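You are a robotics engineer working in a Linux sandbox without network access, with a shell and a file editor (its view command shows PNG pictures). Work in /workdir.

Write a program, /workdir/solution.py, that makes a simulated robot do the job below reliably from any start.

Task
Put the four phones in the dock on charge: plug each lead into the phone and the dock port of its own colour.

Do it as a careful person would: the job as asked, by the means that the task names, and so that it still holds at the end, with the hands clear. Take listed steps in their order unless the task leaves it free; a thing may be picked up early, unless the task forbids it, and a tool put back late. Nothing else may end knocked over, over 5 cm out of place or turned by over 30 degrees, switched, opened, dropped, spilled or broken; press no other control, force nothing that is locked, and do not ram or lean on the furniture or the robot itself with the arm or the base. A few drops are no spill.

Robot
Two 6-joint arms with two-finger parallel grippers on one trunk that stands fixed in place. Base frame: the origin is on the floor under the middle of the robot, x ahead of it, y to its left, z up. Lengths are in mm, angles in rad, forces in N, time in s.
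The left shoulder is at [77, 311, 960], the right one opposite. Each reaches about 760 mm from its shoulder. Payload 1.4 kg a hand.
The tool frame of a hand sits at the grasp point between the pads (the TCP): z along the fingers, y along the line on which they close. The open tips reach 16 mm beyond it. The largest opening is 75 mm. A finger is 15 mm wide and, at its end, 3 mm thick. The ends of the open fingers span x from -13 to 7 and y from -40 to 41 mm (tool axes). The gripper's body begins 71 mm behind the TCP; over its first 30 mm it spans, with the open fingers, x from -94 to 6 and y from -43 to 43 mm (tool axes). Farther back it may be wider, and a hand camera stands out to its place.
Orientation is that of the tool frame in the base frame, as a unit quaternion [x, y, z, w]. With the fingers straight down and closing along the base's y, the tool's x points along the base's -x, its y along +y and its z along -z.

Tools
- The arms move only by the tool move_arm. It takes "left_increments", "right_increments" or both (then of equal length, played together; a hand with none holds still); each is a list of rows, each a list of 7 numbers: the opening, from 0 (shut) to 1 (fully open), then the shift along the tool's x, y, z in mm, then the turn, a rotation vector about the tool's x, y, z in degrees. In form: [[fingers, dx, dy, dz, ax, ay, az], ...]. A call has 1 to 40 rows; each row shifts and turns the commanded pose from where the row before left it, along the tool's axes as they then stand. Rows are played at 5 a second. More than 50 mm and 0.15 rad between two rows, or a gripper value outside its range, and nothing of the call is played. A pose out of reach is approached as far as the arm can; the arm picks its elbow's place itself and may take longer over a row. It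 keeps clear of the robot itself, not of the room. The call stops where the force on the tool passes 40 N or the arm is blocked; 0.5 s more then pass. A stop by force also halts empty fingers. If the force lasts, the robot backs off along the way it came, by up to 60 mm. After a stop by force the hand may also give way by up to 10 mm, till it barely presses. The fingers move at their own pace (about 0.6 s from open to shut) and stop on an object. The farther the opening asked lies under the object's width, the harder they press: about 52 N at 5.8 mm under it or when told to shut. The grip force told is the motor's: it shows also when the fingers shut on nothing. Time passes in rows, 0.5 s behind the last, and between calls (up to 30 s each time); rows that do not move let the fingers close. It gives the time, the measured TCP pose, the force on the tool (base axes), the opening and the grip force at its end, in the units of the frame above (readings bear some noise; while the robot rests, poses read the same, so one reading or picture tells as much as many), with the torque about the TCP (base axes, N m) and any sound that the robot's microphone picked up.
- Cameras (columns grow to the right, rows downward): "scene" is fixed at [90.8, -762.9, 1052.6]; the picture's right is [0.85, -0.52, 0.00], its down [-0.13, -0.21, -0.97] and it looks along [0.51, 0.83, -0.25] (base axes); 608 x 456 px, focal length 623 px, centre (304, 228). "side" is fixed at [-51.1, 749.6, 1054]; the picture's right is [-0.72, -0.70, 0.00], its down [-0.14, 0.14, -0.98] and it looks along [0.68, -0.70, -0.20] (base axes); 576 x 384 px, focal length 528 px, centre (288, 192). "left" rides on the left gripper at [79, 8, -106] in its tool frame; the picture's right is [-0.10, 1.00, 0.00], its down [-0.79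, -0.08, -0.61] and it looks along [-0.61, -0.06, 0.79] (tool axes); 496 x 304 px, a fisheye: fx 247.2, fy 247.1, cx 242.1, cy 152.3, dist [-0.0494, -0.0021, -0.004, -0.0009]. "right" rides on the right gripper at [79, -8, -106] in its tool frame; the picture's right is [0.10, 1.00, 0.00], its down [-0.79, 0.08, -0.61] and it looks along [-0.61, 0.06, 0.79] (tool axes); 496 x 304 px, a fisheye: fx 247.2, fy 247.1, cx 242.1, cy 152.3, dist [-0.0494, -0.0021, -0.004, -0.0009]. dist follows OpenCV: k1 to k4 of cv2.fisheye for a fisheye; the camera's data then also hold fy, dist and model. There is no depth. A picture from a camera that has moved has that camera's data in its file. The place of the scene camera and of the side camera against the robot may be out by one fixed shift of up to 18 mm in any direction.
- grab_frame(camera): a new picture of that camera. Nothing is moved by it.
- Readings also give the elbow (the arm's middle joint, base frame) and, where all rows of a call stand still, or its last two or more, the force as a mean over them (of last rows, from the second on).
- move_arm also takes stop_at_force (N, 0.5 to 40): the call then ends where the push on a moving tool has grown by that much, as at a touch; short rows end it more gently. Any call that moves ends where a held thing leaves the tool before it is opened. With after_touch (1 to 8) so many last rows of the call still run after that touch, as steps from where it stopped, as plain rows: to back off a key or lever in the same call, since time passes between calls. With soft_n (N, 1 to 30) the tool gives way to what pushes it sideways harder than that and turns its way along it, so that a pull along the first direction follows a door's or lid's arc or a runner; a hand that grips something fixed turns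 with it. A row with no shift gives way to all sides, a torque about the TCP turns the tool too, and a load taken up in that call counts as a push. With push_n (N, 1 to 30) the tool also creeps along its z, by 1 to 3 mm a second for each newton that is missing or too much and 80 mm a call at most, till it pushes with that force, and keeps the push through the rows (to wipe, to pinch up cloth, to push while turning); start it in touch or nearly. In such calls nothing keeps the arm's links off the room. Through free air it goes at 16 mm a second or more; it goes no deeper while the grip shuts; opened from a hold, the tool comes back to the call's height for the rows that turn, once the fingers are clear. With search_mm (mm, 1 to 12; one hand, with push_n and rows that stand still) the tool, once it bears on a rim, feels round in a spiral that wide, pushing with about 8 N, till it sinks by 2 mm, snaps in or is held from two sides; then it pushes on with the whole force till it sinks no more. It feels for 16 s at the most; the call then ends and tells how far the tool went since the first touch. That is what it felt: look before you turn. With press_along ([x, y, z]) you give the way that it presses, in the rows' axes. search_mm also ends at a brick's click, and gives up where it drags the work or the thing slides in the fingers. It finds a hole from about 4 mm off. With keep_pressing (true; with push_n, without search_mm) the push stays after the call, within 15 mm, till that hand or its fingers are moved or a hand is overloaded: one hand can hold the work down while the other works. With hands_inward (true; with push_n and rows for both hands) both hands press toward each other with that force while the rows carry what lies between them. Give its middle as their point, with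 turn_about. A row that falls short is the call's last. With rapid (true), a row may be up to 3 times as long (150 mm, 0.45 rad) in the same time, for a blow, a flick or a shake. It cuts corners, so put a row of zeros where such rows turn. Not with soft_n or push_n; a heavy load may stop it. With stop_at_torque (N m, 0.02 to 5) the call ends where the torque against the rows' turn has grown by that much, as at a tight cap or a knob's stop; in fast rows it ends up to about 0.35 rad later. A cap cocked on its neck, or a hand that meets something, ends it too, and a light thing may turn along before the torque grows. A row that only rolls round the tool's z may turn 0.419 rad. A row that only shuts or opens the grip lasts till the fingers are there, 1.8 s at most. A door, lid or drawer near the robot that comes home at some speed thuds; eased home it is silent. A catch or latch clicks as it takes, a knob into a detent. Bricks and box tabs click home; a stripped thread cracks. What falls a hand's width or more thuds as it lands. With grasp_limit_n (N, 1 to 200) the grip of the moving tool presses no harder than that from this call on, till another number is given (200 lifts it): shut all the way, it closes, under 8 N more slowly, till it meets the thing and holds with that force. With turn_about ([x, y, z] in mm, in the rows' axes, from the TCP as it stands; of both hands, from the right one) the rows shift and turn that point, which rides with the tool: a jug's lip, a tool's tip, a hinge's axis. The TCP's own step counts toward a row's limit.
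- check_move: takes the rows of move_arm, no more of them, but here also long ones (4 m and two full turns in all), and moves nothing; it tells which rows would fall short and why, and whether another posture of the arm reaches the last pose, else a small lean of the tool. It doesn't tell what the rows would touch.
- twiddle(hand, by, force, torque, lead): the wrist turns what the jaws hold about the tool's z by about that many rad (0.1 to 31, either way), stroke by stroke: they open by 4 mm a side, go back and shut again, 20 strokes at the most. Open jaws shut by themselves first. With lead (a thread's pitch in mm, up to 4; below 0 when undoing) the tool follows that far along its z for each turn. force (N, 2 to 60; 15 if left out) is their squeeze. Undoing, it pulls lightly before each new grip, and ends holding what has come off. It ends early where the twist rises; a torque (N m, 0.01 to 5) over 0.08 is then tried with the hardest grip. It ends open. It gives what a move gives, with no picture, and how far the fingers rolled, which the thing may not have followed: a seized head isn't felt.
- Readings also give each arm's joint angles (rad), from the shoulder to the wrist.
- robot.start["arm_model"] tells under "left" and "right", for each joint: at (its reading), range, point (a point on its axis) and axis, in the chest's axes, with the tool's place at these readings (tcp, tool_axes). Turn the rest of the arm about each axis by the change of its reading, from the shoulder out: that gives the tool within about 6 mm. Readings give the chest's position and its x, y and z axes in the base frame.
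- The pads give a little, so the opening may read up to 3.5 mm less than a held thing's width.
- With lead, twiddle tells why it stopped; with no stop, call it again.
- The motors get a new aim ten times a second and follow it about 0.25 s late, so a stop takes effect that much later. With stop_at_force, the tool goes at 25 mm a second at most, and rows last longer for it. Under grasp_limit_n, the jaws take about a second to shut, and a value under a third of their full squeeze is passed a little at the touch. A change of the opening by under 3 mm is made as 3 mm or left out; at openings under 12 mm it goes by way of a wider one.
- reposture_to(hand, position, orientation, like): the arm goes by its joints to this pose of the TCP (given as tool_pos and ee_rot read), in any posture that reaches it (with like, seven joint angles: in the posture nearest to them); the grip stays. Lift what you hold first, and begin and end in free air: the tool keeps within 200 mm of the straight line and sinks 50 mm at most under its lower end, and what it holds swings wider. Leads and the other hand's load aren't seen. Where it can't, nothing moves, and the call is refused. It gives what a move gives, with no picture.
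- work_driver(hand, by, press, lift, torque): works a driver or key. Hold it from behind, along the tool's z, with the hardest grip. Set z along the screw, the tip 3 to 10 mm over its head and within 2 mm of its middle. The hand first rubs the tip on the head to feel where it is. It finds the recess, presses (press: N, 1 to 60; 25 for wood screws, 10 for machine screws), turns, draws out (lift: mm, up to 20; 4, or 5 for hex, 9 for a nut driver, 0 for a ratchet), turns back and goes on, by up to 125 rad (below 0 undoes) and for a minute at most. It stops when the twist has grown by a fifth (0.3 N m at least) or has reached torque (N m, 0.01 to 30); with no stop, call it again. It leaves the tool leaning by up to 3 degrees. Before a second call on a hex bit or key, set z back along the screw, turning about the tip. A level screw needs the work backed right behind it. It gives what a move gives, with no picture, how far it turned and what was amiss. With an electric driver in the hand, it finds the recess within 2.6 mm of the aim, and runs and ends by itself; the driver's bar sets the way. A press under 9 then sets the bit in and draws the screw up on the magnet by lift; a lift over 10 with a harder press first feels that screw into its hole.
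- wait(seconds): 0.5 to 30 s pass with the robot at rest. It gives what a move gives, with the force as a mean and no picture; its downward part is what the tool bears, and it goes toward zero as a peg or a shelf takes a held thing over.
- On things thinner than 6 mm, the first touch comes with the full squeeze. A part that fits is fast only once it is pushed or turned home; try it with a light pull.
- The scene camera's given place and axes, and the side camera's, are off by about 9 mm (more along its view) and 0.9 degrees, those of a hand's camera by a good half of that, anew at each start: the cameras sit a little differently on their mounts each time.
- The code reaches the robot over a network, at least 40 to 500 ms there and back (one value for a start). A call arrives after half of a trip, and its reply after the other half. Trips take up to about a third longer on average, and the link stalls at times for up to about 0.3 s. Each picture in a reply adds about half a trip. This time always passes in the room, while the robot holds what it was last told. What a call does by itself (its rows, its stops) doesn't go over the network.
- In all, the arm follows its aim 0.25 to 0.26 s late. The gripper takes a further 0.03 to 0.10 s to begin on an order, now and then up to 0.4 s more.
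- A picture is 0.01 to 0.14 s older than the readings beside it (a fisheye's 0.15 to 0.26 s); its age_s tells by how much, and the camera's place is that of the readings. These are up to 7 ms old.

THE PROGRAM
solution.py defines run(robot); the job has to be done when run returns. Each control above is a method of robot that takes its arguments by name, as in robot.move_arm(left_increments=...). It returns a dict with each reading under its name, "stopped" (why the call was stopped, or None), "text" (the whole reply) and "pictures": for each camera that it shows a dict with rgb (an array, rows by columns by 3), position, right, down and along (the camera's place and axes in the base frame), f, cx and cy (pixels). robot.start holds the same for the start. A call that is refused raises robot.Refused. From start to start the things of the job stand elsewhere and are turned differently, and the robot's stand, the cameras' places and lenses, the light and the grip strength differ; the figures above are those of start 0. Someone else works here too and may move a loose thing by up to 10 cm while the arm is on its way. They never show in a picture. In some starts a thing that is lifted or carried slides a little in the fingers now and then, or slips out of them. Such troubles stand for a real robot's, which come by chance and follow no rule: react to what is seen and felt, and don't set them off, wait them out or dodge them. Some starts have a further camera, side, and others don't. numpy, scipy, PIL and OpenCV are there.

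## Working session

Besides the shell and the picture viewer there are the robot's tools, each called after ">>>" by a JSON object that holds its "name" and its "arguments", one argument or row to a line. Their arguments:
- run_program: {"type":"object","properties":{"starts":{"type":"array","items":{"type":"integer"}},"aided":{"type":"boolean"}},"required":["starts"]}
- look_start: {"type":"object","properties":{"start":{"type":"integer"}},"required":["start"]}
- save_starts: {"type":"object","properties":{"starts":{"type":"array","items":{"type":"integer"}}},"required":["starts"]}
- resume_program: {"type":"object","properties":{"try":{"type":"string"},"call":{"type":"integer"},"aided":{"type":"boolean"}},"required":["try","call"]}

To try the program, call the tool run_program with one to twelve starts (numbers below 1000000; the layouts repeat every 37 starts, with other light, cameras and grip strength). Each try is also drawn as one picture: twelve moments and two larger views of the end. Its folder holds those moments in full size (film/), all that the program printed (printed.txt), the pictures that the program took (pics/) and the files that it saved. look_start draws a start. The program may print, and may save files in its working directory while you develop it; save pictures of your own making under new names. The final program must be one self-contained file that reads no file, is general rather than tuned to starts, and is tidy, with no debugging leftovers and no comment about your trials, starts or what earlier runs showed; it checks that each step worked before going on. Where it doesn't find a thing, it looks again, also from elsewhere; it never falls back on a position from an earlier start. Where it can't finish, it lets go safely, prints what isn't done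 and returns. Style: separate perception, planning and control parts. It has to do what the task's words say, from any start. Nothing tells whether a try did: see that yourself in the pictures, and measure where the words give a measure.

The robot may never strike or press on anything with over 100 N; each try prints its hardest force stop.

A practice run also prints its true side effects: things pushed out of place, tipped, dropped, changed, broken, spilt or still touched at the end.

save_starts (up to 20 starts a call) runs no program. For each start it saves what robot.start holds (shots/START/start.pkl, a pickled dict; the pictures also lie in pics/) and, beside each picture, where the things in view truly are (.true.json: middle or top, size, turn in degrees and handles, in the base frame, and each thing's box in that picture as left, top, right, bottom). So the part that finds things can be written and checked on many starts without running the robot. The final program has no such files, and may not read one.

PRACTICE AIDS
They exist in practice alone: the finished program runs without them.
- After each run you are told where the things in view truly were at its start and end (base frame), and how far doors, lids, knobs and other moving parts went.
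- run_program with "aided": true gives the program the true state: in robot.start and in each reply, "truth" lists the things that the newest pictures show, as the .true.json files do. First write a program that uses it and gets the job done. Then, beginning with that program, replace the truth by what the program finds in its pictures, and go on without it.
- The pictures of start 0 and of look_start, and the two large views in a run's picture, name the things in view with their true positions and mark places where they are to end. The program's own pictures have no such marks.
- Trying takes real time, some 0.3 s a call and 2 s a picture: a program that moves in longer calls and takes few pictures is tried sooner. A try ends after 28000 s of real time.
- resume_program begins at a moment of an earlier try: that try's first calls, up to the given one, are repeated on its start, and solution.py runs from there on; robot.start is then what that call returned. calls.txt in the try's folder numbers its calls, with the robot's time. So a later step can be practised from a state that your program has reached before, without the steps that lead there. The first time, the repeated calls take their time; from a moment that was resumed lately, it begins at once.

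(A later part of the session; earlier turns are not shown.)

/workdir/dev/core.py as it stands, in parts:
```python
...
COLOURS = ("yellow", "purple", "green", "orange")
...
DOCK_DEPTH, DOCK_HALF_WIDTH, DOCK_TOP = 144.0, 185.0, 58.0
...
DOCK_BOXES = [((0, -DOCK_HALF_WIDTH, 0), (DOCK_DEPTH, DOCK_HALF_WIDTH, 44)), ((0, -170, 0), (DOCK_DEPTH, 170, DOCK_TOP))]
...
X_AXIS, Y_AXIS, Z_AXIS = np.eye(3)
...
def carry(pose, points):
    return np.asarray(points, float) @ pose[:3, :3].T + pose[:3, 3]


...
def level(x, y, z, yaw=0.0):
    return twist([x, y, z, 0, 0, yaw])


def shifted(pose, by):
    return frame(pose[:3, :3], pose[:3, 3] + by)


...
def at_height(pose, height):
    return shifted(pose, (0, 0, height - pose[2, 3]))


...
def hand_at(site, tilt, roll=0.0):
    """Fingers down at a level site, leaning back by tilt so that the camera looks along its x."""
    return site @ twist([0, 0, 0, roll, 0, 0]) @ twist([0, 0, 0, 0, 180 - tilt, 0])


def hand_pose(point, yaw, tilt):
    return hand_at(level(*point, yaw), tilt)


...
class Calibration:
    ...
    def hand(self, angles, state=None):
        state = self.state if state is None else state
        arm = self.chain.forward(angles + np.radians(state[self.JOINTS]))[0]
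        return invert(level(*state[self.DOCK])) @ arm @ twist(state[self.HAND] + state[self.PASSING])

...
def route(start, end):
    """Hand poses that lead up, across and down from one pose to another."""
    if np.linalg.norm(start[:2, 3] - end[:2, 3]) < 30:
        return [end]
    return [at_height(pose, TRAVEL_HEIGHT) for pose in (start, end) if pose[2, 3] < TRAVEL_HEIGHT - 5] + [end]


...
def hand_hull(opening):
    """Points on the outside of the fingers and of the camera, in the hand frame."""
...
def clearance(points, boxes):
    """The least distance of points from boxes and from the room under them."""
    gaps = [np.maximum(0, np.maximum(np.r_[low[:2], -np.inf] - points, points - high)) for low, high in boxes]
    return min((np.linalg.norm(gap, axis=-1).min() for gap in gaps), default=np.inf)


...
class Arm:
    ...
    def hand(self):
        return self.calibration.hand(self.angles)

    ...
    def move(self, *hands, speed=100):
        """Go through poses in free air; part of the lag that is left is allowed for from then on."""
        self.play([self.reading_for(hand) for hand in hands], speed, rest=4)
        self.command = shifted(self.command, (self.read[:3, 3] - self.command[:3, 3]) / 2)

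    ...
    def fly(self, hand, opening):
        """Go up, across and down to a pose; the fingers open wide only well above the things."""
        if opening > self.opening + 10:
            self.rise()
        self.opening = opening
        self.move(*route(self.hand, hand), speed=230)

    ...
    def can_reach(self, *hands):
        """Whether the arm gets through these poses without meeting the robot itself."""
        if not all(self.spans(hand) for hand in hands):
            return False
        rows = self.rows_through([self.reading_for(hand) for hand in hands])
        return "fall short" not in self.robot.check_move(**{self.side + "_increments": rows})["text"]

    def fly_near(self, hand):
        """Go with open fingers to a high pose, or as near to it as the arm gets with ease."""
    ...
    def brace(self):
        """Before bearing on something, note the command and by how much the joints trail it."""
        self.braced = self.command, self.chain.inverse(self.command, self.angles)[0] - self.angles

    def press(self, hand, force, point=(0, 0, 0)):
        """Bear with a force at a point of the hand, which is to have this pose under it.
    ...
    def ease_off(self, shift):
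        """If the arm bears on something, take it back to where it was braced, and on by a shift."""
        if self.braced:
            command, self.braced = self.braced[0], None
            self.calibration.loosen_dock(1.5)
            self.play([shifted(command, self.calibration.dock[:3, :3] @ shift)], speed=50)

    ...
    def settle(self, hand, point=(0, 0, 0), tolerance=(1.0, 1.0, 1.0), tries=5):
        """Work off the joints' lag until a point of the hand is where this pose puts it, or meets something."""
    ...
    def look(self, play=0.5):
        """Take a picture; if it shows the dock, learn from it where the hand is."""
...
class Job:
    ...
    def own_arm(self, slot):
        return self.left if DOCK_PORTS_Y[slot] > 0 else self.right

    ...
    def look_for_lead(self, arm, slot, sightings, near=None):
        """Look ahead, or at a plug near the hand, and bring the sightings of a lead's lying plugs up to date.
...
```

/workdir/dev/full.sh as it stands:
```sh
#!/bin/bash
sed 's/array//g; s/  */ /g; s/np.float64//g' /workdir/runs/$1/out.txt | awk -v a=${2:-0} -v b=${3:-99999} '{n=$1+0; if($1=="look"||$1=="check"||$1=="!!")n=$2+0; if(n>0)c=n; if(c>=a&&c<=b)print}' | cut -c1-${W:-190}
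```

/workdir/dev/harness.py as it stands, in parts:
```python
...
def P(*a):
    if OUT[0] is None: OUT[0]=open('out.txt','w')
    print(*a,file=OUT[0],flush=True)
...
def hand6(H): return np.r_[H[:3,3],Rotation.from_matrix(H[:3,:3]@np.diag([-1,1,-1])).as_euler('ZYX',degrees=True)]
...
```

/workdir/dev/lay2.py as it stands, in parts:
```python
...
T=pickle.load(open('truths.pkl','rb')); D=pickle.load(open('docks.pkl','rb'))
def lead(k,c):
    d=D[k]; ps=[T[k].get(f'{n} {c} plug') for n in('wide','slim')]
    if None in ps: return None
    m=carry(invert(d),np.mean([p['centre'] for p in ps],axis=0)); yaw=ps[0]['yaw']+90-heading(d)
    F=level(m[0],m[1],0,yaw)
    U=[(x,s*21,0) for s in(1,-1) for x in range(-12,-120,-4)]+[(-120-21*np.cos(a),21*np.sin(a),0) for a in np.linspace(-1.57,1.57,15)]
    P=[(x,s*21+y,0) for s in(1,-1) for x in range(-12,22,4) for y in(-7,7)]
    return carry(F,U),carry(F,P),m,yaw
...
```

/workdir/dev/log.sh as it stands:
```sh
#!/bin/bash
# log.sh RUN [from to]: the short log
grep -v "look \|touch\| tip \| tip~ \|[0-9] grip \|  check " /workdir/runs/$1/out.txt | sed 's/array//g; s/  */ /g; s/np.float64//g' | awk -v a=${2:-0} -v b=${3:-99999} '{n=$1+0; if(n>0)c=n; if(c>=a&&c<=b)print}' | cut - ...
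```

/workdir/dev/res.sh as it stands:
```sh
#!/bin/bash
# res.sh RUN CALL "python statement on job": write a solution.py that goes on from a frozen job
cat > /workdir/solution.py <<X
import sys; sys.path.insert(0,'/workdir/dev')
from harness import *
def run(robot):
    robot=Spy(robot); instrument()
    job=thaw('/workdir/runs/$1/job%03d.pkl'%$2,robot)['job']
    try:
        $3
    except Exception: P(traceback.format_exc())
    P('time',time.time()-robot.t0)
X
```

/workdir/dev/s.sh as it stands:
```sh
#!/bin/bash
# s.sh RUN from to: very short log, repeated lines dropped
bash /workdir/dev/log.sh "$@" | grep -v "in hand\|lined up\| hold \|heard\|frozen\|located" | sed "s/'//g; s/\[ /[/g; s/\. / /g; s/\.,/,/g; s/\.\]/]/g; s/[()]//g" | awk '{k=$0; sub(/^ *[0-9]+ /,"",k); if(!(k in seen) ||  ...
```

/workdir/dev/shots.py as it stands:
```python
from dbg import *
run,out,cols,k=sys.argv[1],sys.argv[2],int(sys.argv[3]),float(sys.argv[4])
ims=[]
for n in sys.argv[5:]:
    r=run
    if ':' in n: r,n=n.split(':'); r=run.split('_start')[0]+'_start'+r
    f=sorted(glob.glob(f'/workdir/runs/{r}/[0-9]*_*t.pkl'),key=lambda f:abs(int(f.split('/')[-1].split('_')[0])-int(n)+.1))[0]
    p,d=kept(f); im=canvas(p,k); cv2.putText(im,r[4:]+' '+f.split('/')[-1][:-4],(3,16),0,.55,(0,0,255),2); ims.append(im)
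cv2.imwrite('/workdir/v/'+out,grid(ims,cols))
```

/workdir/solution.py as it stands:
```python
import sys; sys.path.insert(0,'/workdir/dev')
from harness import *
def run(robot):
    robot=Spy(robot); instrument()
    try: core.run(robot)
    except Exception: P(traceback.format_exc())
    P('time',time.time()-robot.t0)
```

View /workdir/v/a.png

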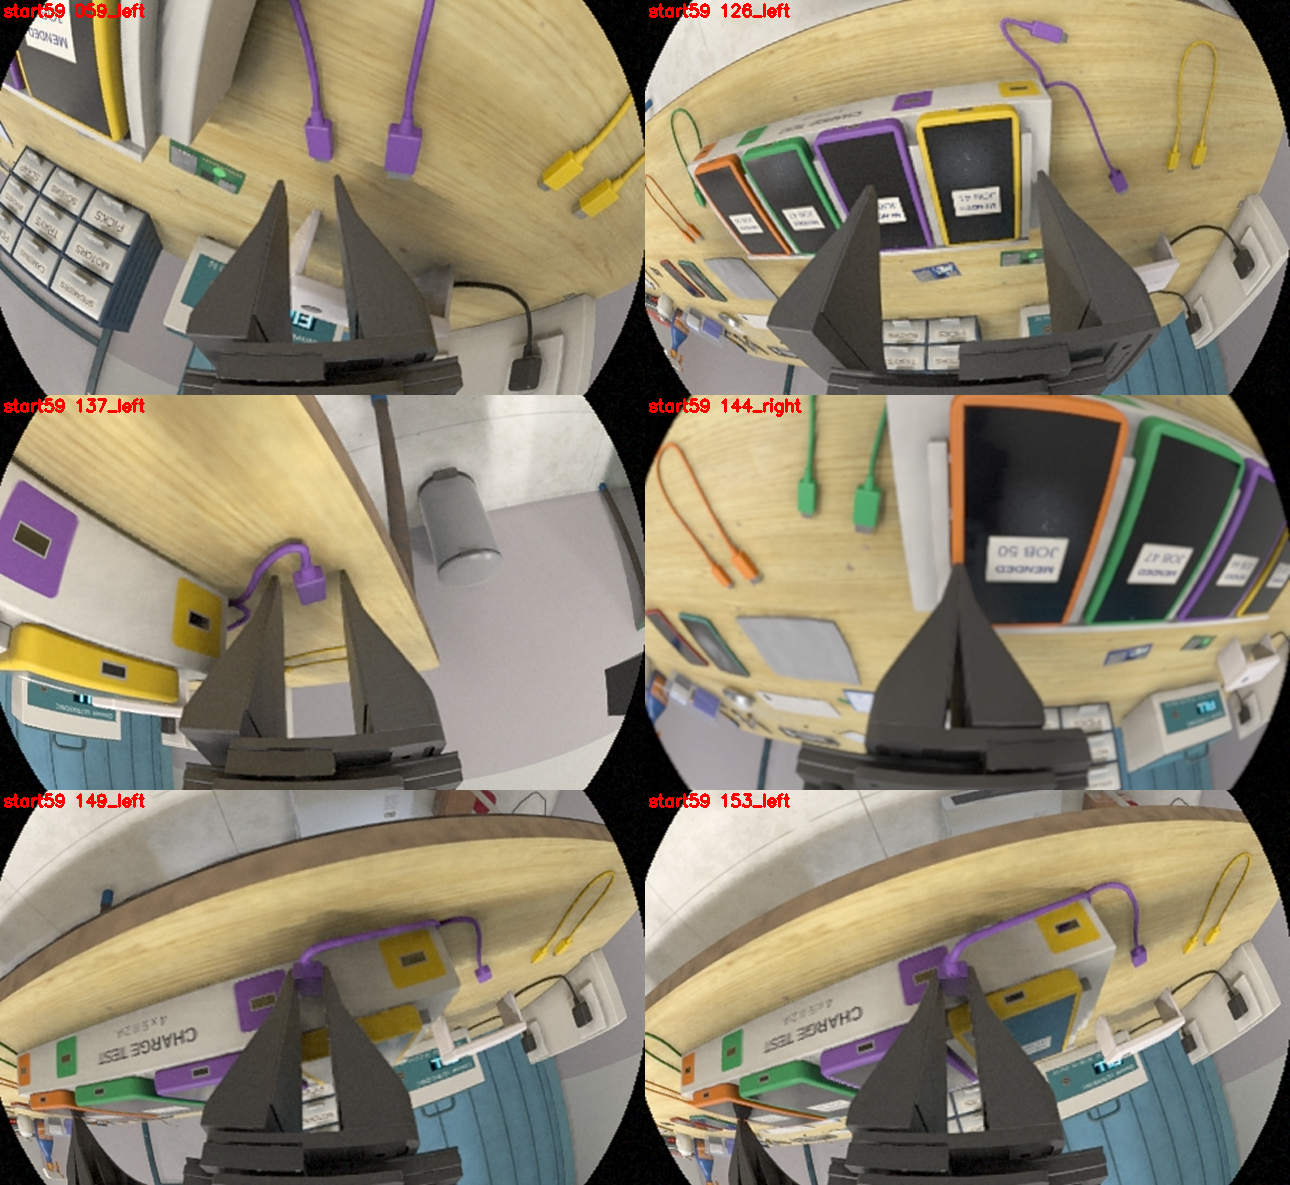

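```bash
cd /workdir/dev; cat lay2.py; cat x15.py; ls ../runs | grep -E "start(22|21|15)$"; ls ../shots | tr '\n' ' '
```

```text
from dbg import *
T=pickle.load(open('truths.pkl','rb')); D=pickle.load(open('docks.pkl','rb'))
def lead(k,c):
    d=D[k]; ps=[T[k].get(f'{n} {c} plug') for n in('wide','slim')]
    if None in ps: return None
    m=carry(invert(d),np.mean([p['centre'] for p in ps],axis=0)); yaw=ps[0]['yaw']+90-heading(d)
    F=level(m[0],m[1],0,yaw)
    U=[(x,s*21,0) for s in(1,-1) for x in range(-12,-120,-4)]+[(-120-21*np.cos(a),21*np.sin(a),0) for a in np.linspace(-1.57,1.57,15)]
    P=[(x,s*21+y,0) for s in(1,-1) for x in range(-12,22,4) for y in(-7,7)]
    return carry(F,U),carry(F,P),m,yaw
for k in sorted(T):
    for i,o in(('purple','yellow'),('green','orange')):
        a,b=lead(k,i),lead(k,o)
        if a is None or b is None: print(k,i,'?'); continue
        d=lambda p,q:np.linalg.norm(p[:,None]-q[None],axis=2).min()
        r=d(a[0],b[1]),d(a[0],b[0]),d(a[1],b[0]),d(a[1],b[1])
        if min(r)<30: print(k,i,'innerU-outerP %.0f  U-U %.0f innerP-outerU %.0f P-P %.0f'%r,a[2][:2].round(),round(a[3]),b[2][:2].round(),round(b[3]))
from harness import *
def go(job,robot,shape,goal,hold=True,step=20):
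    arm=job.right; slot=2
    s=[]
    arm.fly_near(survey_poses(-82,False)[0]); known=job.look_for_lead(arm,slot,s)
    plug=known[shape]
    lying=flat(plug.pose,shape.height/2)
    hand=next(tight_hands(arm,plug,[flat(lying@level(4-shape.length,0,0))],shape.width,shape.width+9,False))
    grip=Grip(SHIFT,plug,hand,shape.width+9,[hand])
    arm.fly(shifted(hand,HOVER_HEIGHT*Z_AXIS),grip.opening)
    known=job.look_for_lead(arm,slot,s,plug); grip=follow_plug(arm,grip,known.get(shape))
    held=core.pick_up(arm,grip)
    if hold: core.hold_dock(job.left,0)
    start=at_height(arm.hand,25); arm.move(start)
    d=np.r_[goal,0]-np.r_[start[:2,3],0]; n=int(np.linalg.norm(d)/step)
    for i in range(1,n+1):
        arm.move(shifted(start,d*i/n)); arm.look(); robot.grab_frame(camera='scene')
        P(robot.n,hand6(arm.hand).round(0),arm.force,lead_truth(2),robot.T['charging dock']['centre'],robot.T['charging dock']['yaw'],arm.width)
    core.put_down(arm,[arm.hand,at_height(arm.hand,0)])
    park(job.left)
    arm.fly_near(survey_poses(-82,False)[0]); known=job.look_for_lead(arm,slot,s)
027_start15
028_start15
029_start15
031_start22
032_start21
033_start15
038_start15
039_start15
0 1 10 11 12 13 14 15 16 17 18 19 2 20 21 22 23 24 25 26 27 28 29 3 30 31 32 33 34 35 36 4 5 6 7 8 9 
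```

```bash
cd /workdir/dev; bash s.sh 041_start62 250 700 | cut -c1-160; echo; bash s.sh 041_start58 300 480 | cut -c1-160
```

```text
258 seated slim yellow -0.7 0.94, 0.94 {wide: [-48, 290, 4], 55, 90, slim: [-14, 122, 51], 0, 90}
 261 plugs yellow [wide, [-38, 302, 4, 54], 0.86, 287]
 264 plugs yellow [wide, [-37, 304, 3, 54], 0.88, 189]
272 picked wide w 14.7 [-0.4 -0.9 -0.3] 0.86, 0.86
 273 carry [[-38, 302, 22], [-23, 205, 22], [-23, 205, 22]]
 312 pushed True [-6.8 1.5 6.4] [10, 171, 23], 1, 88
325 TROUBLE in sight_dock the dock is not where it was
329 seated wide yellow 1.2 0.3, 0.74 {wide: [-16, 163, 23], 5, 88, slim: [-13, 123, 51], 0, 91}
332 seated wide yellow 1.6 0.4, 1.0 {wide: [-16, 163, 23], 5, 88, slim: [-13, 123, 51], 0, 91}
 354 pushed True [-3.5 -0.1 0.4] [-14, 165, 23], 0, 88
366 seated wide yellow 0.4 1.0, 1.0 {wide: [-14, 165, 22], 0, 88, slim: [-13, 123, 51], 0, 91}
== connect 2 t 489
 371 plugs green [wide, [45, -240, 4, 3], 0.8, 291, slim, [46, -282, 3, 4], 0.83, 283]
 374 plugs green [slim, [47, -282, 4, 1], 0.56, 176, wide, [48, -239, 3, 2], 0.79, 177]
383 picked wide w 14.7 [0.1 -0.9 -0.2] 0.8, 0.8
 384 carry [[47, -239, 22], [47, -250, 22], [-53, -250, 22], [-53, -123, 22], [-23, -123, 22], [-23, -123, 22]]
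393 TROUBLE in examine_plug the plug has tipped in the fingers
407 put down [-62.7 -183.9 0 -55 -29.8 0.1]
-- recover
 426 plugs green [wide, [-41, -202, 3, -36], 0.75, 315, slim, [-46, -255, 4, -36], 0.86, 290]
 426 plan grip wide fussy None
 426 plan grip wide None
 431 plugs green [wide, [-41, -205, 4, -40], 0.8, 322, slim, [-46, -256, 4, -39], 0.79, 345]
== connect 3 t 561
 436 plugs orange [slim, [-26, -374, 3, -3], 0.81, 277, wide, [-22, -333, 4, 6], 0.85, 279]
 439 plugs orange [slim, [-23, -372, 2, -2], 0.84, 172, wide, [-19, -331, 2, 4], 0.82, 177]
448 picked wide w 14.7 [-0.5 -1.1 0.1] 0.97, 0.97
 449 carry [[-22, -331, 22], [-23, -205, 22], [-23, -205, 22]]
 484 pushed True [-2.8 -2.4 0.6] [-14, -164, 22], 0, 90
498 seated wide orange 0.2 1.0, 1.0 {wide: [-14, -164, 22], 0, 90, slim: [-53, -335, 4], -55, 90}
 503 plugs orange [slim, [-45, -345, 3, -52], 0.8, 273]
 506 plugs orange [slim, [-45, -347, 3, -55], 0.85, 175]
514 picked slim w 11.8 [1 -1.2 0.5] 0.94, 0.94
 515 carry [[-46, -348, 42], [-21, -123, 42], [-21, -123, 33]]
 538 pushed True [-5.8 -4.7 0.9] [-14, -123, 51], 0, 90
552 seated slim orange -0.3 1.0, 1.0 {wide: [-15, -164, 22], 0, 90, slim: [-14, -123, 51], 0, 90}
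557 seated slim yellow -0.1 0.89, 0.89 {wide: [-15, 165, 22], 0, 90, slim: [-14, 123, 51], 0, 91}
560 seated wide yellow 0.8 0.95, 0.95 {wide: [-15, 165, 22], 0, 90, slim: [-14, 123, 51], 0, 91}
563 seated slim purple 0.2 0.94, 0.94 {wide: [-14, 83, 22], 0, 91, slim: [-14, 41, 51], 0, 91}
566 seated wide purple 0.1 1.0, 1.0 {wide: [-14, 83, 22], 0, 91, slim: [-14, 41, 51], 0, 91}
571 seated slim orange -0.5 1.0, 1.0 {wide: [-15, -164, 22], 0, 90, slim: [-14, -123, 51], 0, 90}
576 seated wide orange -0.1 1.0, 1.0 {wide: [-15, -164, 22], 0, 90, slim: [-14, -123, 51], 0, 90}
== connect 2 t 719
 581 plugs green [slim, [-46, -254, 4, -35], 0.87, 301, wide, [-41, -202, 4, -35], 0.78, 327]
 581 plan grip wide fussy None
 581 plan grip wide None
 586 plugs green [wide, [-41, -204, 4, -39], 0.86, 321, slim, [-46, -255, 4, -38], 0.79, 344]
 588 plan shift wide fussy [-58 -190 0 -39 -30 0] 25.0 [-58 -200 -0 -39 -30 0]
 590 plugs green [slim, [-46, -256, 3, -37], 0.78, 216, wide, [-40, -204, 3, -38], 0.69, 183]
598 picked wide w 14.7 [1.1 -1.1 0.2] 0.66, 0.69
605 put down [-58.1 -200.3 -0 -39.3 -30 0 ]
 612 plugs green [wide, [-40, -213, 4, -37], 0.79, 310, slim, [-46, -254, 4, -34], 0.85, 291]
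 617 plugs green [wide, [-41, -216, 4, -42], 0.82, 327, slim, [-47, -256, 4, -40], 0.78, 344]
620 seated slim yellow 0.1 1.0, 1.0 {wide: [-15, 165, 22], 0, 90, slim: [-14, 123, 51], 0, 91}
623 seated wide yellow 0.1 0.95, 0.95 {wide: [-15, 165, 22], 0, 90, slim: [-14, 123, 51], 0, 91}
626 seated slim purple 0.1 0.94, 1.0 {wide: [-14, 83, 22], 0, 91, slim: [-14, 41, 51], 0, 91}
629 seated wide purple 0.4 1.0, 1.0 {wide: [-14, 83, 22], 0, 91, slim: [-14, 41, 51], 0, 91}
634 seated slim orange -0.2 1.0, 1.0 {wide: [-15, -164, 22], 0, 90, slim: [-14, -123, 51], 0, 90}
639 seated wide orange -0.0 1.0, 1.0 {wide: [-15, -164, 22], 0, 90, slim: [-14, -123, 51], 0, 90}
== connect 2 t 766
 644 plugs green [slim, [-46, -254, 4, -35], 0.85, 302, wide, [-40, -213, 4, -38], 0.78, 322]
 649 plugs green [wide, [-41, -216, 4, -42], 0.8, 326, slim, [-47, -256, 4, -40], 0.78, 343]
652 seated slim yellow 0.1 0.78, 0.78 {wide: [-15, 165, 22], 0, 90, slim: [-14, 123, 51], 0, 91}
655 seated wide yellow 0.6 1.0, 1.0 {wide: [-15, 165, 22], 0, 90, slim: [-14, 123, 51], 0, 91}
658 seated slim purple 0.1 1.0, 1.0 {wide: [-14, 83, 22], 0, 91, slim: [-14, 41, 51], 0, 91}
661 seated wide purple 0.1 1.0, 1.0 {wide: [-14, 83, 22], 0, 91, slim: [-14, 41, 51], 0, 91}
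671 seated wide orange 0.1 1.0, 1.0 {wide: [-15, -164, 22], 0, 90, slim: [-14, -123, 51], 0, 90}
FINISHED 6 calls 675 clock 1145.4
time 792.7199296951294

 307 pushed True [-4.2 1.8 5.3] [-13, 164, 22], 0, 90
319 seated wide yellow 0.6 1.0, 1.0 {wide: [-13, 164, 22], 0, 90, slim: [-13, 123, 51], 0, 90}
== connect 2 t 400
 324 plugs green [wide, [239, -172, 4, 8], 0.92, 403, slim, [246, -214, 4, 13], 0.76, 398]
 327 plugs green [slim, [245, -214, 3, 6], 0.53, 173, wide, [241, -172, 2, 8], 0.75, 173]
335 picked wide w 14.8 [0.4 -1 0.1] 0.74, 0.74
 336 carry [[240, -171, 22], [210, -250, 22], [-53, -250, 22], [-53, -123, 22], [-23, -123, 22], [-23, -123, 22]]
 367 pushed True [-2 2.5 6.1] [-14, -82, 22], 0, 89
379 seated wide green -0.7 1.0, 1.0 {wide: [-14, -82, 22], 0, 90, slim: [4, -205, 4], -70, 90}
 382 plugs green [slim, [9, -216, 4, -72], 0.72, 292]
 382 plan grip slim fussy None
 386 plan shift slim fussy [3 -198 2 -72 8 0] 22.0 [-2 -235 2 -55 8 -0]
 388 plugs green [slim, [10, -217, 3, -68], 0.71, 177]
401 picked slim w 12.1 [0 -1 0] 0.82, 0.94
408 put down [-1.5 -235.5 1.5 -55 8 -0 ]
 413 plugs green [slim, [1, -232, 3, -77], 0.68, 295]
 416 plugs green [slim, [1, -233, 3, -80], 0.86, 177]
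424 picked slim w 11.9 [0.5 -1 -0 ] 0.94, 0.94
 425 carry [[0, -232, 42], [0, -250, 42], [-51, -250, 42], [-51, -41, 42], [-21, -41, 42], [-21, -41, 33]]
 451 pushed True [-2.6 -2 3.3] [-14, -41, 51], 0, 91
463 seated slim green -0.9 1.0, 1.0 {wide: [-14, -82, 22], 0, 90, slim: [-14, -41, 51], 0, 90}
== connect 3 t 585
 466 plugs orange [wide, [108, -351, 4, -7], 0.75, 311, slim, [105, -392, 4, -4], 0.78, 321]
 469 plugs orange [slim, [103, -390, 2, -4], 0.73, 175, wide, [105, -347, 3, -4], 0.86, 170]
```

```bash
cd /workdir/dev; bash full.sh 041_start62 272 326 | cut -c1-150; bash full.sh 041_start62 384 395 | cut -c1-170; echo; bash s.sh 041_start51 40 1314 | cut -c1-150 | grep -v "^[0-9]* seated.* 1.0, 1.0"
```

```text
272 picked wide w 14.7 [-0.4 -0.9 -0.3] (0.86, 0.86)
 273 carry [([-38., 302., 22.]), ([-23., 205., 22.]), ([-23., 205., 22.])]
280 hold [ 42.6 -167.9 39.6 27.2 -32.8 0. ] [-0.1 0.2 25.8]
 281 in hand [-0.2 -0.3 0. ] (([-38., 205., 21.]), 1, 90)
 292 lined up [-2.7 0.1 -0.3 -0. 0.4 0.2] (125, 0.96) [ 2.4 0.4 -1. ] (([-27., 164., 22.]), 1, 90)
 293 tip~ [-1.5 -0.2 0.3] F [-1.2 0.5 -0.9]
 295 tip~ [ 0.6 -0.3 -0.3] F [-0.9 -0.4 2.3]
 297 tip~ [ 0.9 0.1 -0.5] F [-4.3 -1.2 4.8]
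 299 tip~ [ 1.1 -0.6 -0.9] F [-4. -1.3 7.3]
 301 tip [ 2.6 -0.5 0.3 0. -0.3 -0. ] F [-6.3 0.1 1.9] (([-21., 163., 22.]), 1, 90)
 303 tip [ 4.6 -0.3 0.3 0.1 0.2 0. ] F [-13.6 -0.4 2.6] (([-19., 163., 22.]), 1, 90)
 305 tip [ 5.3 -0.4 0.2 -0. 0.5 0.1] F [-15.6 -0.6 0.5] (([-19., 163., 22.]), 1, 89)
 307 tip [ 6. -0.5 -0. -0. 0.9 0.1] F [-12.5 -0.4 1.4] (([-18., 163., 22.]), 1, 89)
 look 309 left [-19. 162. 17. 1. -32. 1.] [12.2 -4.6 -1.7 -0.4 0.3 -1.4] (82, 0.89)
 309 tip [11.7 -0.8 -0.5 1.5 -2.7 0.4] F [ -2. 0.7 -16.3] (([ -3., 167., 23.]), 1, 92)
 look 311 left [ 6. 169. 23. -1. -35. 2.] [0. 0. 0. 0. 0. 0.] None
 311 tip [35.9 4.8 7.1 0.1 -5.2 1.3] F [ -6.2 1.6 -16.5] (([ 19., 173., 28.]), 0, 94)
 312 pushed True [-6.8 1.5 6.4] (([ 10., 171., 23.]), 1, 88)
 look 324 left [ -9. 163. 115. 0. -0. -0.] [0. 0. 0. 0. 0. 0.] None
 look 325 left [ -9. 163. 115. 0. -0. -0.] [0. 0. 0. 0. 0. 0.] None
325 TROUBLE in sight_dock the dock is not where it was
 384 carry [([ 47., -239., 22.]), ([ 47., -250., 22.]), ([ -53., -250., 22.]), ([ -53., -123., 22.]), ([ -23., -123., 22.]), ([ -23., -123., 22.])]
392 hold [ 64.9 83.2 45.7 -3.3 -20.6 0.6] [-3.6 -0.1 23.6]
 look 393 right [ -50. -125. 18. -0. -30. 0.] [ 5. -2.5 -2.4 -0.2 -0. -0.6] (93, 0.87)
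 393 in hand [-0.1 -0.3 0. ] (([ -42., -124., 21.]), 0, 90)
393 TROUBLE in examine_plug the plug has tipped in the fingers

66 room 20
 !! 82 stopped in row 2 left hand: the force on the tool passed its limit at 40 N the readings are from after the stop; the commanded pose is now the 
82 TROUBLE in push_dock_back the left arm was held up
-- recover
148 room 10
163 pushed dock [450.0, 145.0, 748.0]
203 takers llllrrrr
== connect 1 t 146
 206 plugs purple [wide, [113, 333, 4, 8], 0.96, 314, slim, [119, 291, 4, 7], 0.93, 314]
 209 plugs purple [slim, [119, 290, 3, 7], 0.89, 168, wide, [114, 333, 3, 7], 0.87, 173]
219 picked slim w 11.8 [-0.1 -0.9 -0.3] 1.0, 1.0
 221 carry [[117, 291, 22], [117, 291, 22], [-36, 250, 22], [-36, 41, 22], [-21, 41, 22], [-21, 41, 33]]
 251 pushed True [-5.7 1.6 8.1] [-13, 41, 51], 0, 90
 266 plugs purple [wide, [-18, 232, 4, 52], 0.94, 295]
 269 plugs purple [wide, [-16, 233, 4, 51], 0.94, 173]
279 picked wide w 14.8 [1 -1.1 0.2] 1.0, 1.0
 280 carry [[-15, 231, 22], [-23, 123, 22], [-23, 123, 22]]
 321 pushed True [-8.6 0.7 16.9] [-15, 82, 24], 0, 85
== connect 0 t 312
 336 plugs yellow [slim, [44, 384, 3, 24], 0.62, 299, wide, [24, 419, 4, 23], 0.63, 305]
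 339 plugs yellow [slim, [46, 385, 2, 20], 0.74, 171, wide, [25, 421, 3, 20], 0.84, 171]
348 picked slim w 11.8 [-0.1 -0.9 -0.2] 0.88, 0.91
 349 carry [[43, 384, 22], [43, 384, 22], [-51, 250, 22], [-51, 123, 22], [-21, 123, 22], [-21, 123, 33]]
 379 pushed True [-6 0.6 9.4] [-14, 121, 51], 0, 90
391 seated slim yellow -1.2 0.73, 0.94 {wide: [-58, 306, 4], 61, 90, slim: [-14, 121, 51], 0, 90}
 394 plugs yellow [wide, [-53, 321, 4, 64], 0.77, 295]
 397 plugs yellow [wide, [-52, 321, 3, 61], 0.89, 172]
405 picked wide w 14.8 [-0.2 -1 0.1] 1.0, 1.0
 406 carry [[-53, 319, 22], [-23, 205, 22], [-23, 205, 22]]
 444 pushed False [-0.9 0 0.1] [-44, 157, 17], 4, 63
447 TROUBLE in examine_plug the plug does not show between the fingers
458 put down [-62.5 236.2 0 55 -30.1 -0.1]
 475 plugs yellow [wide, [-62, 253, 4, 53], 0.84, 275]
 478 plugs yellow [wide, [-59, 254, 2, 52], 0.85, 174]
488 picked wide w 14.8 [-0.6 -1 0.1] 1.0, 1.0
 489 carry [[-58, 251, 22], [-23, 205, 22], [-23, 205, 22]]
 530 pushed True [-4.3 1 12.6] [-21, 161, 29], 5, 71
543 TROUBLE in sight_dock the dock is not where it was
551 seated wide yellow None 0.1, 0.3 {wide: [-23, 161, 4], -6, 90, slim: [-14, 121, 51], 1, 91}
 554 plugs yellow [wide, [-10, 160, 4, -8], 0.9, 281]
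 557 plugs yellow [wide, [-7, 159, 3, -7], 0.82, 176]
 557 plan grip wide None
 561 plan shift wide [-29 162 2 -2 -30 -10] 25.0 [-29 192 2 -2 -30 -10]
 563 plugs yellow [wide, [-9, 160, 4, -7], 0.81, 170]
579 picked wide w 15.0 [0.2 -1 0 ] 0.83, 0.94
587 put down [-28.9 192.3 2.4 -2.3 -29.6 -10.4]
 592 plugs yellow [wide, [-9, 189, 4, 4], 0.87, 279]
 595 plugs yellow [wide, [-8, 189, 4, 3], 0.91, 173]
613 picked wide w 14.6 [0.5 -0.9 -0.1] 0.97, 1.0
 614 carry [[-9, 189, 72], [-23, 205, 72], [-23, 205, 22]]
 648 pushed True [-2.4 -0.1 8.5] [-14, 163, 23], 0, 88
== connect 2 t 700
 665 plugs green [slim, [204, -199, 4, 18], 0.81, 380]
 668 plugs green [slim, [206, -200, 4, 14], 0.89, 327]
 671 plugs green [slim, [204, -200, 4, 17], 0.71, 355, wide, [195, -159, 4, 25], 0.82, 369]
 671 plan grip wide fussy None
 675 plan shift wide fussy [185 -164 2 22 -18 9] 25.0 [215 -164 2 22 -18 9]
 677 plugs green [slim, [205, -200, 3, 15], 0.9, 176]
693 picked wide w 15.1 [-0 -1 -0.1] 0.54, 0.76
704 put down [214.6 -164 2.4 22.4 -17.8 9.5]
 709 plugs green [slim, [208, -198, 4, 22], 0.87, 384]
 712 plugs green [slim, [207, -199, 3, 19], 0.8, 327, wide, [217, -165, 4, 15], 0.85, 340]
 715 plugs green [slim, [210, -201, 2, 21], 0.71, 170, wide, [225, -167, 3, 12], 0.58, 188]
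735 picked wide w 14.9 [2.8 -1.4 1 ] 0.54, 0.81
897 TROUBLE in plan_carry there is no way to the port
908 put down [190.5 -186.9 0 12.1 -31.1 0.4]
 920 plugs green [slim, [208, -201, 4, 20], 0.86, 385]
 923 plugs green [wide, [217, -175, 4, 13], 0.89, 338, slim, [211, -199, 4, 17], 0.69, 330]
 926 plugs green [slim, [209, -203, 4, 13], 0.45, 171, wide, [222, -178, 2, 11], 0.84, 186]
932 TROUBLE in pick_up the plug is not between the fingers
 944 plugs green [slim, [211, -199, 4, 20], 0.83, 387]
 947 plugs green [wide, [217, -175, 4, 14], 0.86, 338, slim, [210, -199, 3, 18], 0.79, 329]
 952 plan shift wide [196 -180 0 14 -18 0] 25.0 [46 -225 -0 14 -18 0]
 954 plugs green [slim, [210, -198, 3, 20], 0.61, 177, wide, [218, -176, 4, 12], 0.91, 186]
969 picked wide w 14.9 [1.8 -0.8 -0.4] 0.97, 1.0
977 put down [45.9 -225.4 -0 13.7 -18 0 ]
 982 plugs green [wide, [78, -201, 4, 37], 0.96, 313, slim, [132, -239, 4, 24], 0.88, 331]
 985 plugs green [slim, [130, -237, 3, 26], 0.7, 211, wide, [79, -196, 3, 36], 0.64, 188]
 985 plan grip wide None
 989 plan shift wide [61 -209 2 31 -30 10] 25.0 [61 -224 2 31 -30 10]
 991 plugs green [slim, [130, -237, 3, 25], 0.72, 202, wide, [78, -196, 4, 37], 0.57, 183]
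1005 picked wide w 15.1 [-0.4 -1 -0 ] 0.74, 0.74
1013 put down [60.9 -224.2 2.4 31 -29.6 10.4]
 1018 plugs green [wide, [87, -207, 4, 31], 0.94, 315, slim, [132, -239, 4, 25], 0.88, 330]
 1021 plugs green [slim, [129, -238, 3, 25], 0.66, 207, wide, [85, -206, 3, 31], 0.86, 183]
1029 picked wide w 14.8 [-0.7 -1.1 0.4] 0.83, 0.86
 1041 carry [[83, -206, 22], [83, -250, 22], [-18, -250, 22], [-18, -123, 22], [-18, -123, 22], [-18, -123, 22]]
 1071 pushed True [-4.5 -0.6 4.3] [-14, -83, 22], 0, 90
1083 seated wide green -0.3 0.68, 0.84 {wide: [-14, -83, 22], 0, 90, slim: [-1, -245, 4], -43, 90}
 1086 plugs green [slim, [8, -254, 4, -45], 0.88, 304]
 1089 plugs green [slim, [11, -255, 2, -42], 0.72, 181]
1099 picked slim w 11.8 [-0.4 -1.2 0.7] 0.82, 0.82
 1102 carry [[9, -254, 42], [9, -254, 42], [-21, -250, 42], [-21, -41, 42], [-21, -41, 42], [-21, -41, 33]]
 1138 pushed True [-0.2 0.5 1.6] [-14, -41, 51], 0, 91
1150 seated slim green -1.6 0.88, 0.88 {wide: [-14, -83, 22], 0, 90, slim: [-14, -41, 51], 0, 91}
== connect 3 t 1018
 1153 plugs orange [wide, [89, -291, 4, 33], 0.7, 307, slim, [114, -323, 4, 36], 0.82, 321]
 1156 plugs orange [slim, [117, -324, 2, 36], 0.76, 193, wide, [90, -290, 4, 37], 0.92, 185]
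1163 picked wide w 14.6 [-0.4 -0.9 -0.3] 0.97, 1.0
 1178 carry [[87, -292, 22], [87, -292, 22], [-14, -250, 22], [-14, -205, 22], [-14, -205, 22], [-14, -205, 22]]
 1211 pushed True [-0.8 0.3 3.8] [-13, -165, 22], 0, 90
1223 seated wide orange -0.7 0.95, 0.95 {wide: [-13, -165, 22], 0, 90, slim: [12, -303, 4], -27, 90}
 1226 plugs orange [slim, [21, -306, 4, -33], 0.73, 310]
 1229 plugs orange [slim, [22, -308, 3, -28], 0.8, 183]
1238 picked slim w 11.8 [1.1 -1.1 0.2] 0.91, 0.97
 1241 carry [[22, -307, 42], [22, -307, 42], [-21, -250, 42], [-21, -123, 42], [-21, -123, 42], [-21, -123, 33]]
 1272 pushed True [-5.1 -2.4 3.5] [-13, -124, 51], 0, 89
1284 seated slim orange -0.9 0.88, 0.88 {wide: [-13, -165, 22], 0, 90, slim: [-13, -124, 51], 0, 90}
1289 seated slim yellow 0.6 0.86, 0.94 {wide: [-15, 163, 22], 0, 91, slim: [-15, 121, 51], 1, 92}
1303 seated slim green -0.6 0.94, 0.94 {wide: [-14, -83, 22], 0, 90, slim: [-14, -41, 51], 0, 91}
1306 seated wide green -0.2 0.68, 0.79 {wide: [-14, -83, 22], 0, 90, slim: [-14, -41, 51], 0, 91}
1312 seated wide orange 0.2 0.92, 0.95 {wide: [-13, -165, 22], 0, 90, slim: [-13, -124, 51], 0, 90}
FINISHED 8 calls 1314 clock 1603.7
time 1171.7774939537048
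```

```bash
cd /workdir/dev; cat > lay3.py <<'E'
exec(open('lay2.py').read().split('for k in sorted')[0])
for k in sorted(T):
    for c in ('purple','green','yellow','orange'):
        a=lead(k,c)
        if a is None: continue
        def depth(p): return np.minimum(np.minimum(185-np.abs(p[:,1]),p[:,0]),144-p[:,0])
        du,dp=depth(a[0]),depth(a[1])
        if max(du.max(),dp.max())>-8:
            i=du.argmax(); print(k,c,'cord depth %.0f at'%du.max(),a[0][i,:2].round(),'n inside',(du>0).sum(),'plug depth %.0f'%dp.max(),'mid',a[2][:2].round(),round(a[3]),[ (n[0],t['centre'][2]) for n,t in T[k].items() if 'phone' in n and t['centre'][2]>760])
E
python3 lay3.py; bash s.sh 031_start22 40 330 | cut -c1-150
```

```text
1 green cord depth 0 at [   0. -185.] n inside 1 plug depth -37 mid [  87. -253.] -27 [('y', 771.0), ('p', 771.0), ('g', 771.0)]
14 green cord depth 6 at [ 137. -179.] n inside 18 plug depth -37 mid [ 195. -195.] 5 [('y', 771.0), ('p', 771.0), ('o', 771.0), ('g', 771.0)]
15 green cord depth 19 at [  99. -166.] n inside 18 plug depth -59 mid [ 219. -206.] -9 [('y', 771.0), ('p', 771.0), ('o', 772.0), ('g', 772.0)]
16 purple cord depth -7 at [  3. 192.] n inside 0 plug depth -31 mid [117. 246.] 16 [('y', 771.0)]
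21 green cord depth -1 at [ 144. -186.] n inside 0 plug depth -67 mid [ 227. -195.] 8 []
22 purple cord depth 7 at [ 27. 178.] n inside 8 plug depth -40 mid [132. 255.] 28 [('o', 771.0), ('g', 771.0), ('p', 772.0)]
50 room 0
== connect 1 t 41
 53 plugs purple [wide, [134, 279, 4, 25], 0.77, slim, [153, 243, 4, 24], 0.77]
 53 plan grip slim fussy None
 56 plan shift slim fussy [142 238 2 29 -30 -10] 22.0 [112 298 2 29 -30 -10]
 58 plugs purple [wide, [139, 280, 3, 29], 0.6, slim, [155, 240, 4, 26], 0.6]
67 picked slim w 11.8 [1.5 -1 -0.1] 0.71, 0.71
 !! 68 stopped in row 10 left hand: the held thing left the tool; the commanded pose is now the measured one []
70 TROUBLE in put_down the left arm was held up
-- recover
 82 plugs purple [wide, [121, 299, 4, 36], 0.87]
 85 plugs purple [wide, [129, 303, 4, 34], 0.64, slim, [125, 277, 4, 52], 0.77]
 88 plan shift slim fussy [113 262 2 55 -18 -9] 22.0 [68 292 2 55 -18 -9]
 90 plugs purple [wide, [122, 301, 3, 39], 0.77, slim, [123, 278, 3, 55], 0.92]
115 picked slim w 12.0 [-0.5 -1.1 0.3] 0.24, 0.7
125 put down [67.9 292 2.2 54.7 -17.8 -9.5]
 130 plugs purple [wide, [79, 336, 4, 58], 0.87]
 133 plugs purple [wide, [80, 337, 4, 59], 0.94, slim, [55, 304, 4, -129], 0.52]
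 133 plan grip slim None
 165 plan shift slim None
 165 plan pull slim None
 168 plugs purple [wide, [78, 338, 4, 61], 0.89]
175 picked wide w 14.8 [0 -1.1 0.2] 0.83, 0.83
 176 carry [[76, 335, 22], [76, 335, 22], [-53, 250, 22], [-53, 123, 22], [-23, 123, 22], [-23, 123, 22]]
 208 pushed True [-4.9 4.7 5.9] [-14, 82, 22], 0, 91
220 seated wide purple 0.1 [1.0, 0.5, 0.42] {wide: [-14, 82, 23], -1, 90, slim: [-44, 242, 4], 159, 90}
 223 plugs purple [slim, [-56, 247, 4, 159], 1.0]
 223 plan grip slim fussy None
 226 plan shift slim fussy [-52 246 0 -21 -18 0] 22.0 [-58 199 -0 -125 -18 -0]
 228 plugs purple [slim, [-54, 246, 2, 160], 0.69]
246 picked slim w 11.8 [1.4 -1 -0.2] 0.79, 0.79
257 put down [-58.4 199 -0 -125 -18 -0 ]
 262 plugs purple [slim, [-62, 198, 4, 91], 0.99]
 265 plugs purple [slim, [-63, 200, 4, 90], 0.66]
283 picked slim w 11.8 [0.5 -1 -0 ] 0.58, 0.73
 284 carry [[-61, 200, 42], [-21, 41, 42], [-21, 41, 33]]
```

```bash
cd /workdir/dev; cat > x16.py <<'E'
from harness import *
def state(robot,paint):
    robot.grab_frame(camera='scene')
    T=robot.T
    return {k.split()[0]:(v['centre'],v.get('yaw')) for k,v in T.items() if k in('charging dock','orange phone','yellow phone') or k in (f'wide {COLOURS[paint]} plug',f'slim {COLOURS[paint]} plug') or k==f'{COLOURS[paint]} lead'}
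def view(job,arm,slot):
    arm.fly_near(hand_pose((100,arm.sign*290,120),0,5)); job.look_for_lead(arm,slot,[])
def go(job,robot,slot,x,distance,up):
    arm=job.own_arm(slot); side=arm.sign; way=-side*Y_AXIS
    view(job,arm,slot); P(state(robot,slot))
    touching=hand_at(level(x,side*(DOCK_HALF_WIDTH+3),26),10,-side*25)
    P('clear',clearance(carry(touching,hand_hull(0)),DOCK_BOXES),carry(touching,[0,0,-50]))
    before=shifted(touching,-8*way)
    P(arm.can_reach(*route(arm.hand,before)))
    arm.fly(at_height(before,75),0); arm.look()
    arm.move(before,speed=60); arm.settle(before); arm.brace()
    force,aim,pushed=6*way,3.0,0.0
    while pushed<distance and force@way<32:
        arm.press(shifted(touching,aim*way),force+up*(force@way)*Z_AXIS)
        pushed=max(0,(arm.hand[:3,3]-touching[:3,3])@way-3)
        step=np.clip(pushed+3-aim,0,3); aim+=step
        P(robot.n,hand6(arm.hand),force,arm.force,state(robot,slot))
        force=force+2.0*(step<1.5)*way
    arm.ease_off((pushed-4)*way)
    view(job,arm,slot); P(state(robot,slot))
E
bash res.sh 033_start15 474 "import x16; x16.go(job,robot,2,95,30,0.5)"
```

```text
(no output)
```

>>> {"name": "resume_program", "arguments": {
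  "try": "033_start15",
  "call": 474,
  "aided": true
}}

```text
start 15: the program ran to its end; ended at 519 s after 39 calls; force stops 0; side effects: none; picture: runs/042_start15/film.png
truly, at the start (base frame, mm): yellow lead middle [374.0, 391.0, 722.0]; wide yellow plug middle [443.0, 445.0, 724.0], turned -66.0 degrees; slim yellow plug middle [461.0, 407.0, 724.0], turned -66.0 degrees; purple lead middle [339.0, 300.0, 722.0]; wide purple plug middle [419.0, 336.0, 724.0], turned -80.0 degrees; slim purple plug middle [427.0, 295.0, 724.0], turned -80.0 degrees; green lead middle [479.0, -146.0, 722.0]; wide green plug middle [567.0, -138.0, 724.0], turned -99.0 degrees; slim green plug middle [561.0, -180.0, 724.0], turned -99.0 degrees; orange lead middle [358.0, -246.0, 722.0]; wide orange plug middle [443.0, -269.0, 724.0], turned -119.0 degrees; slim orange plug middle [422.0, -306.0, 724.0], turned -119.0 degrees; yellow phone middle [414.0, 170.0, 771.0], turned -90.0 degrees; purple phone middle [414.0, 88.0, 771.0], turned -90.0 degrees; orange phone middle [414.0, -75.0, 772.0], turned -90.0 degrees; green phone middle [414.0, 6.0, 772.0], turned -90.0 degrees
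truly, at the end (base frame, mm): yellow lead middle [256.0, 192.0, 742.0]; wide yellow plug middle [337.0, 222.0, 742.0], turned -83.0 degrees; slim yellow plug middle [342.0, 180.0, 771.0], turned -83.0 degrees; purple lead middle [267.0, 108.0, 741.0]; wide purple plug middle [347.0, 140.0, 742.0], turned -83.0 degrees; slim purple plug middle [352.0, 99.0, 771.0], turned -83.0 degrees; green lead middle [509.0, -132.0, 722.0]; wide green plug middle [597.0, -136.0, 724.0], turned -122.0 degrees; slim green plug middle [577.0, -187.0, 724.0], turned -102.0 degrees; orange lead middle [358.0, -246.0, 722.0]; wide orange plug middle [443.0, -269.0, 724.0], turned -119.0 degrees; slim orange plug middle [422.0, -306.0, 724.0], turned -119.0 degrees; yellow phone middle [424.0, 190.0, 771.0], turned -83.0 degrees; purple phone middle [434.0, 109.0, 772.0], turned -83.0 degrees; microfibre cloth middle [596.0, -277.0, 723.0], its own corners [[665.0, -344.0, 723.0], [661.0, -214.0, 725.0], [531.0, -213.0, 723.0], [535.0, -342.0, 723.0]], 100% lying open; charging dock middle [441.0, 69.0, 749.0], turned -83.0 degrees
```

```bash
cd /workdir/dev; W=250 bash full.sh 042_start15 | sed "s/'//g; s/\.0//g"; python3 shots.py 042_start15 a.png 2 1.3 477 513
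```

```text
 477 plugs green [(slim, ([ 192., -244., 3., -5.]), 0.81, 295)]
{green: ([507, -147, 722], None), wide: ([604, -145, 724], -108), slim: ([574, -186, 724], -92), yellow: ([428, 166, 771], -84), charging: ([443, 44, 749], -84), orange: ([452, -78, 772], -84)
clear 0.2810766388900561 [ 86.3 -208.8 70.6]
True
483 [ 94.7 -183.8 28.4 -4.2 -9. 26.2] [0. 6. 0.] [ 4.7 -9. 2.3] {green: ([507, -147, 722], None), wide: ([604, -145, 724], -108), slim: ([574, -186, 724], -92), yellow: ([428, 166, 771], -84), charging: ([443
485 [ 94.5 -182.9 29.1 -4. -8.9 25.9] [0. 8. 0.] [ -2.8 -13.6 0.6] {green: ([507, -147, 722], None), wide: ([604, -145, 724], -108), slim: ([574, -186, 724], -92), yellow: ([428, 166, 771], -84), charging: ([44
487 [ 94.6 -181.8 29.2 -4.1 -8.8 26.1] [ 0. 10. 0.] [ -0.9 -15.4 0.2] {green: ([507, -147, 722], None), wide: ([604, -145, 724], -108), slim: ([574, -186, 724], -92), yellow: ([428, 166, 771], -84), charging: (
489 [ 94.7 -180.7 30. -4.1 -9. 26.2] [ 0. 12. 0.] [ 4.5 -15.7 -0.1] {green: ([507, -147, 722], None), wide: ([604, -145, 724], -108), slim: ([574, -186, 724], -92), yellow: ([428, 166, 771], -84), charging: ([4
491 [ 95.9 -175.2 31. -4.4 -9.1 26.6] [ 0. 14. 0.] [ 4.5 -14.6 -3.6] {green: ([508, -144, 722], None), wide: ([603, -144, 724], -111), slim: ([576, -187, 724], -94), yellow: ([427, 170, 771], -84), charging: ([
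493 [ 95.7 -174.7 30.7 -4.3 -9. 26.5] [ 0. 14. 0.] [ 3. -18. -2.1] {green: ([508, -144, 722], None), wide: ([603, -144, 724], -111), slim: ([576, -187, 724], -94), yellow: ([427, 170, 771], -84), charging: ([44
495 [ 95.5 -173.7 30.1 -4.2 -9.2 26.2] [ 0. 14. 0.] [ 4.1 -21.5 -0.9] {green: ([508, -144, 722], None), wide: ([603, -144, 724], -111), slim: ([576, -187, 724], -94), yellow: ([427, 170, 771], -84), charging: (
497 [ 97.1 -167.6 32. -4.1 -9.5 26.9] [ 0. 16. 0.] [ 4.1 -15.3 -4.1] {green: ([508, -140, 722], None), wide: ([601, -142, 724], -116), slim: ([576, -187, 724], -96), yellow: ([426, 177, 771], -84), charging: ([
499 [ 97.3 -166.1 31.9 -4.2 -9.3 27.1] [ 0. 16. 0.] [ 3.4 -22.1 -2.6] {green: ([508, -140, 722], None), wide: ([601, -142, 724], -116), slim: ([576, -187, 724], -96), yellow: ([426, 177, 771], -84), charging: (
501 [ 98.2 -159.6 33. -4.1 -9.6 27.4] [ 0. 16. 0.] [ 3.7 -14.5 -5.6] {green: ([509, -135, 722], None), wide: ([598, -139, 724], -120), slim: ([577, -187, 724], -100), yellow: ([425, 185, 771], -83), charging: (
503 [ 98.1 -158.6 32.5 -3.9 -9.5 27.3] [ 0. 16. 0.] [ -2.6 -20.6 -2.5] {green: ([509, -135, 722], None), wide: ([598, -139, 724], -120), slim: ([577, -187, 724], -100), yellow: ([425, 185, 771], -83), charging:
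505 [ 98.5 -154.2 33.2 -4.1 -9.6 27.4] [ 0. 16. 0.] [ 0.4 -17.2 -3.7] {green: ([509, -132, 722], None), wide: ([597, -136, 724], -122), slim: ([577, -187, 724], -102), yellow: ([424, 190, 771], -83), charging: 
 look 512 right [ 98. -312. 119. -0. -5. 1.] [ 3.3 -23.2 0.6 -0.5 0.5 0.2] (89, 0.94)
 512 plugs green [(slim, ([ 190., -273., 3., -14.]), 0.73, 292)]
{green: ([509, -132, 722], None), wide: ([597, -136, 724], -122), slim: ([577, -187, 724], -102), yellow: ([424, 190, 771], -83), charging: ([441, 69, 749], -83), orange: ([453, -52, 772], -83
time 38.70724821090698
```

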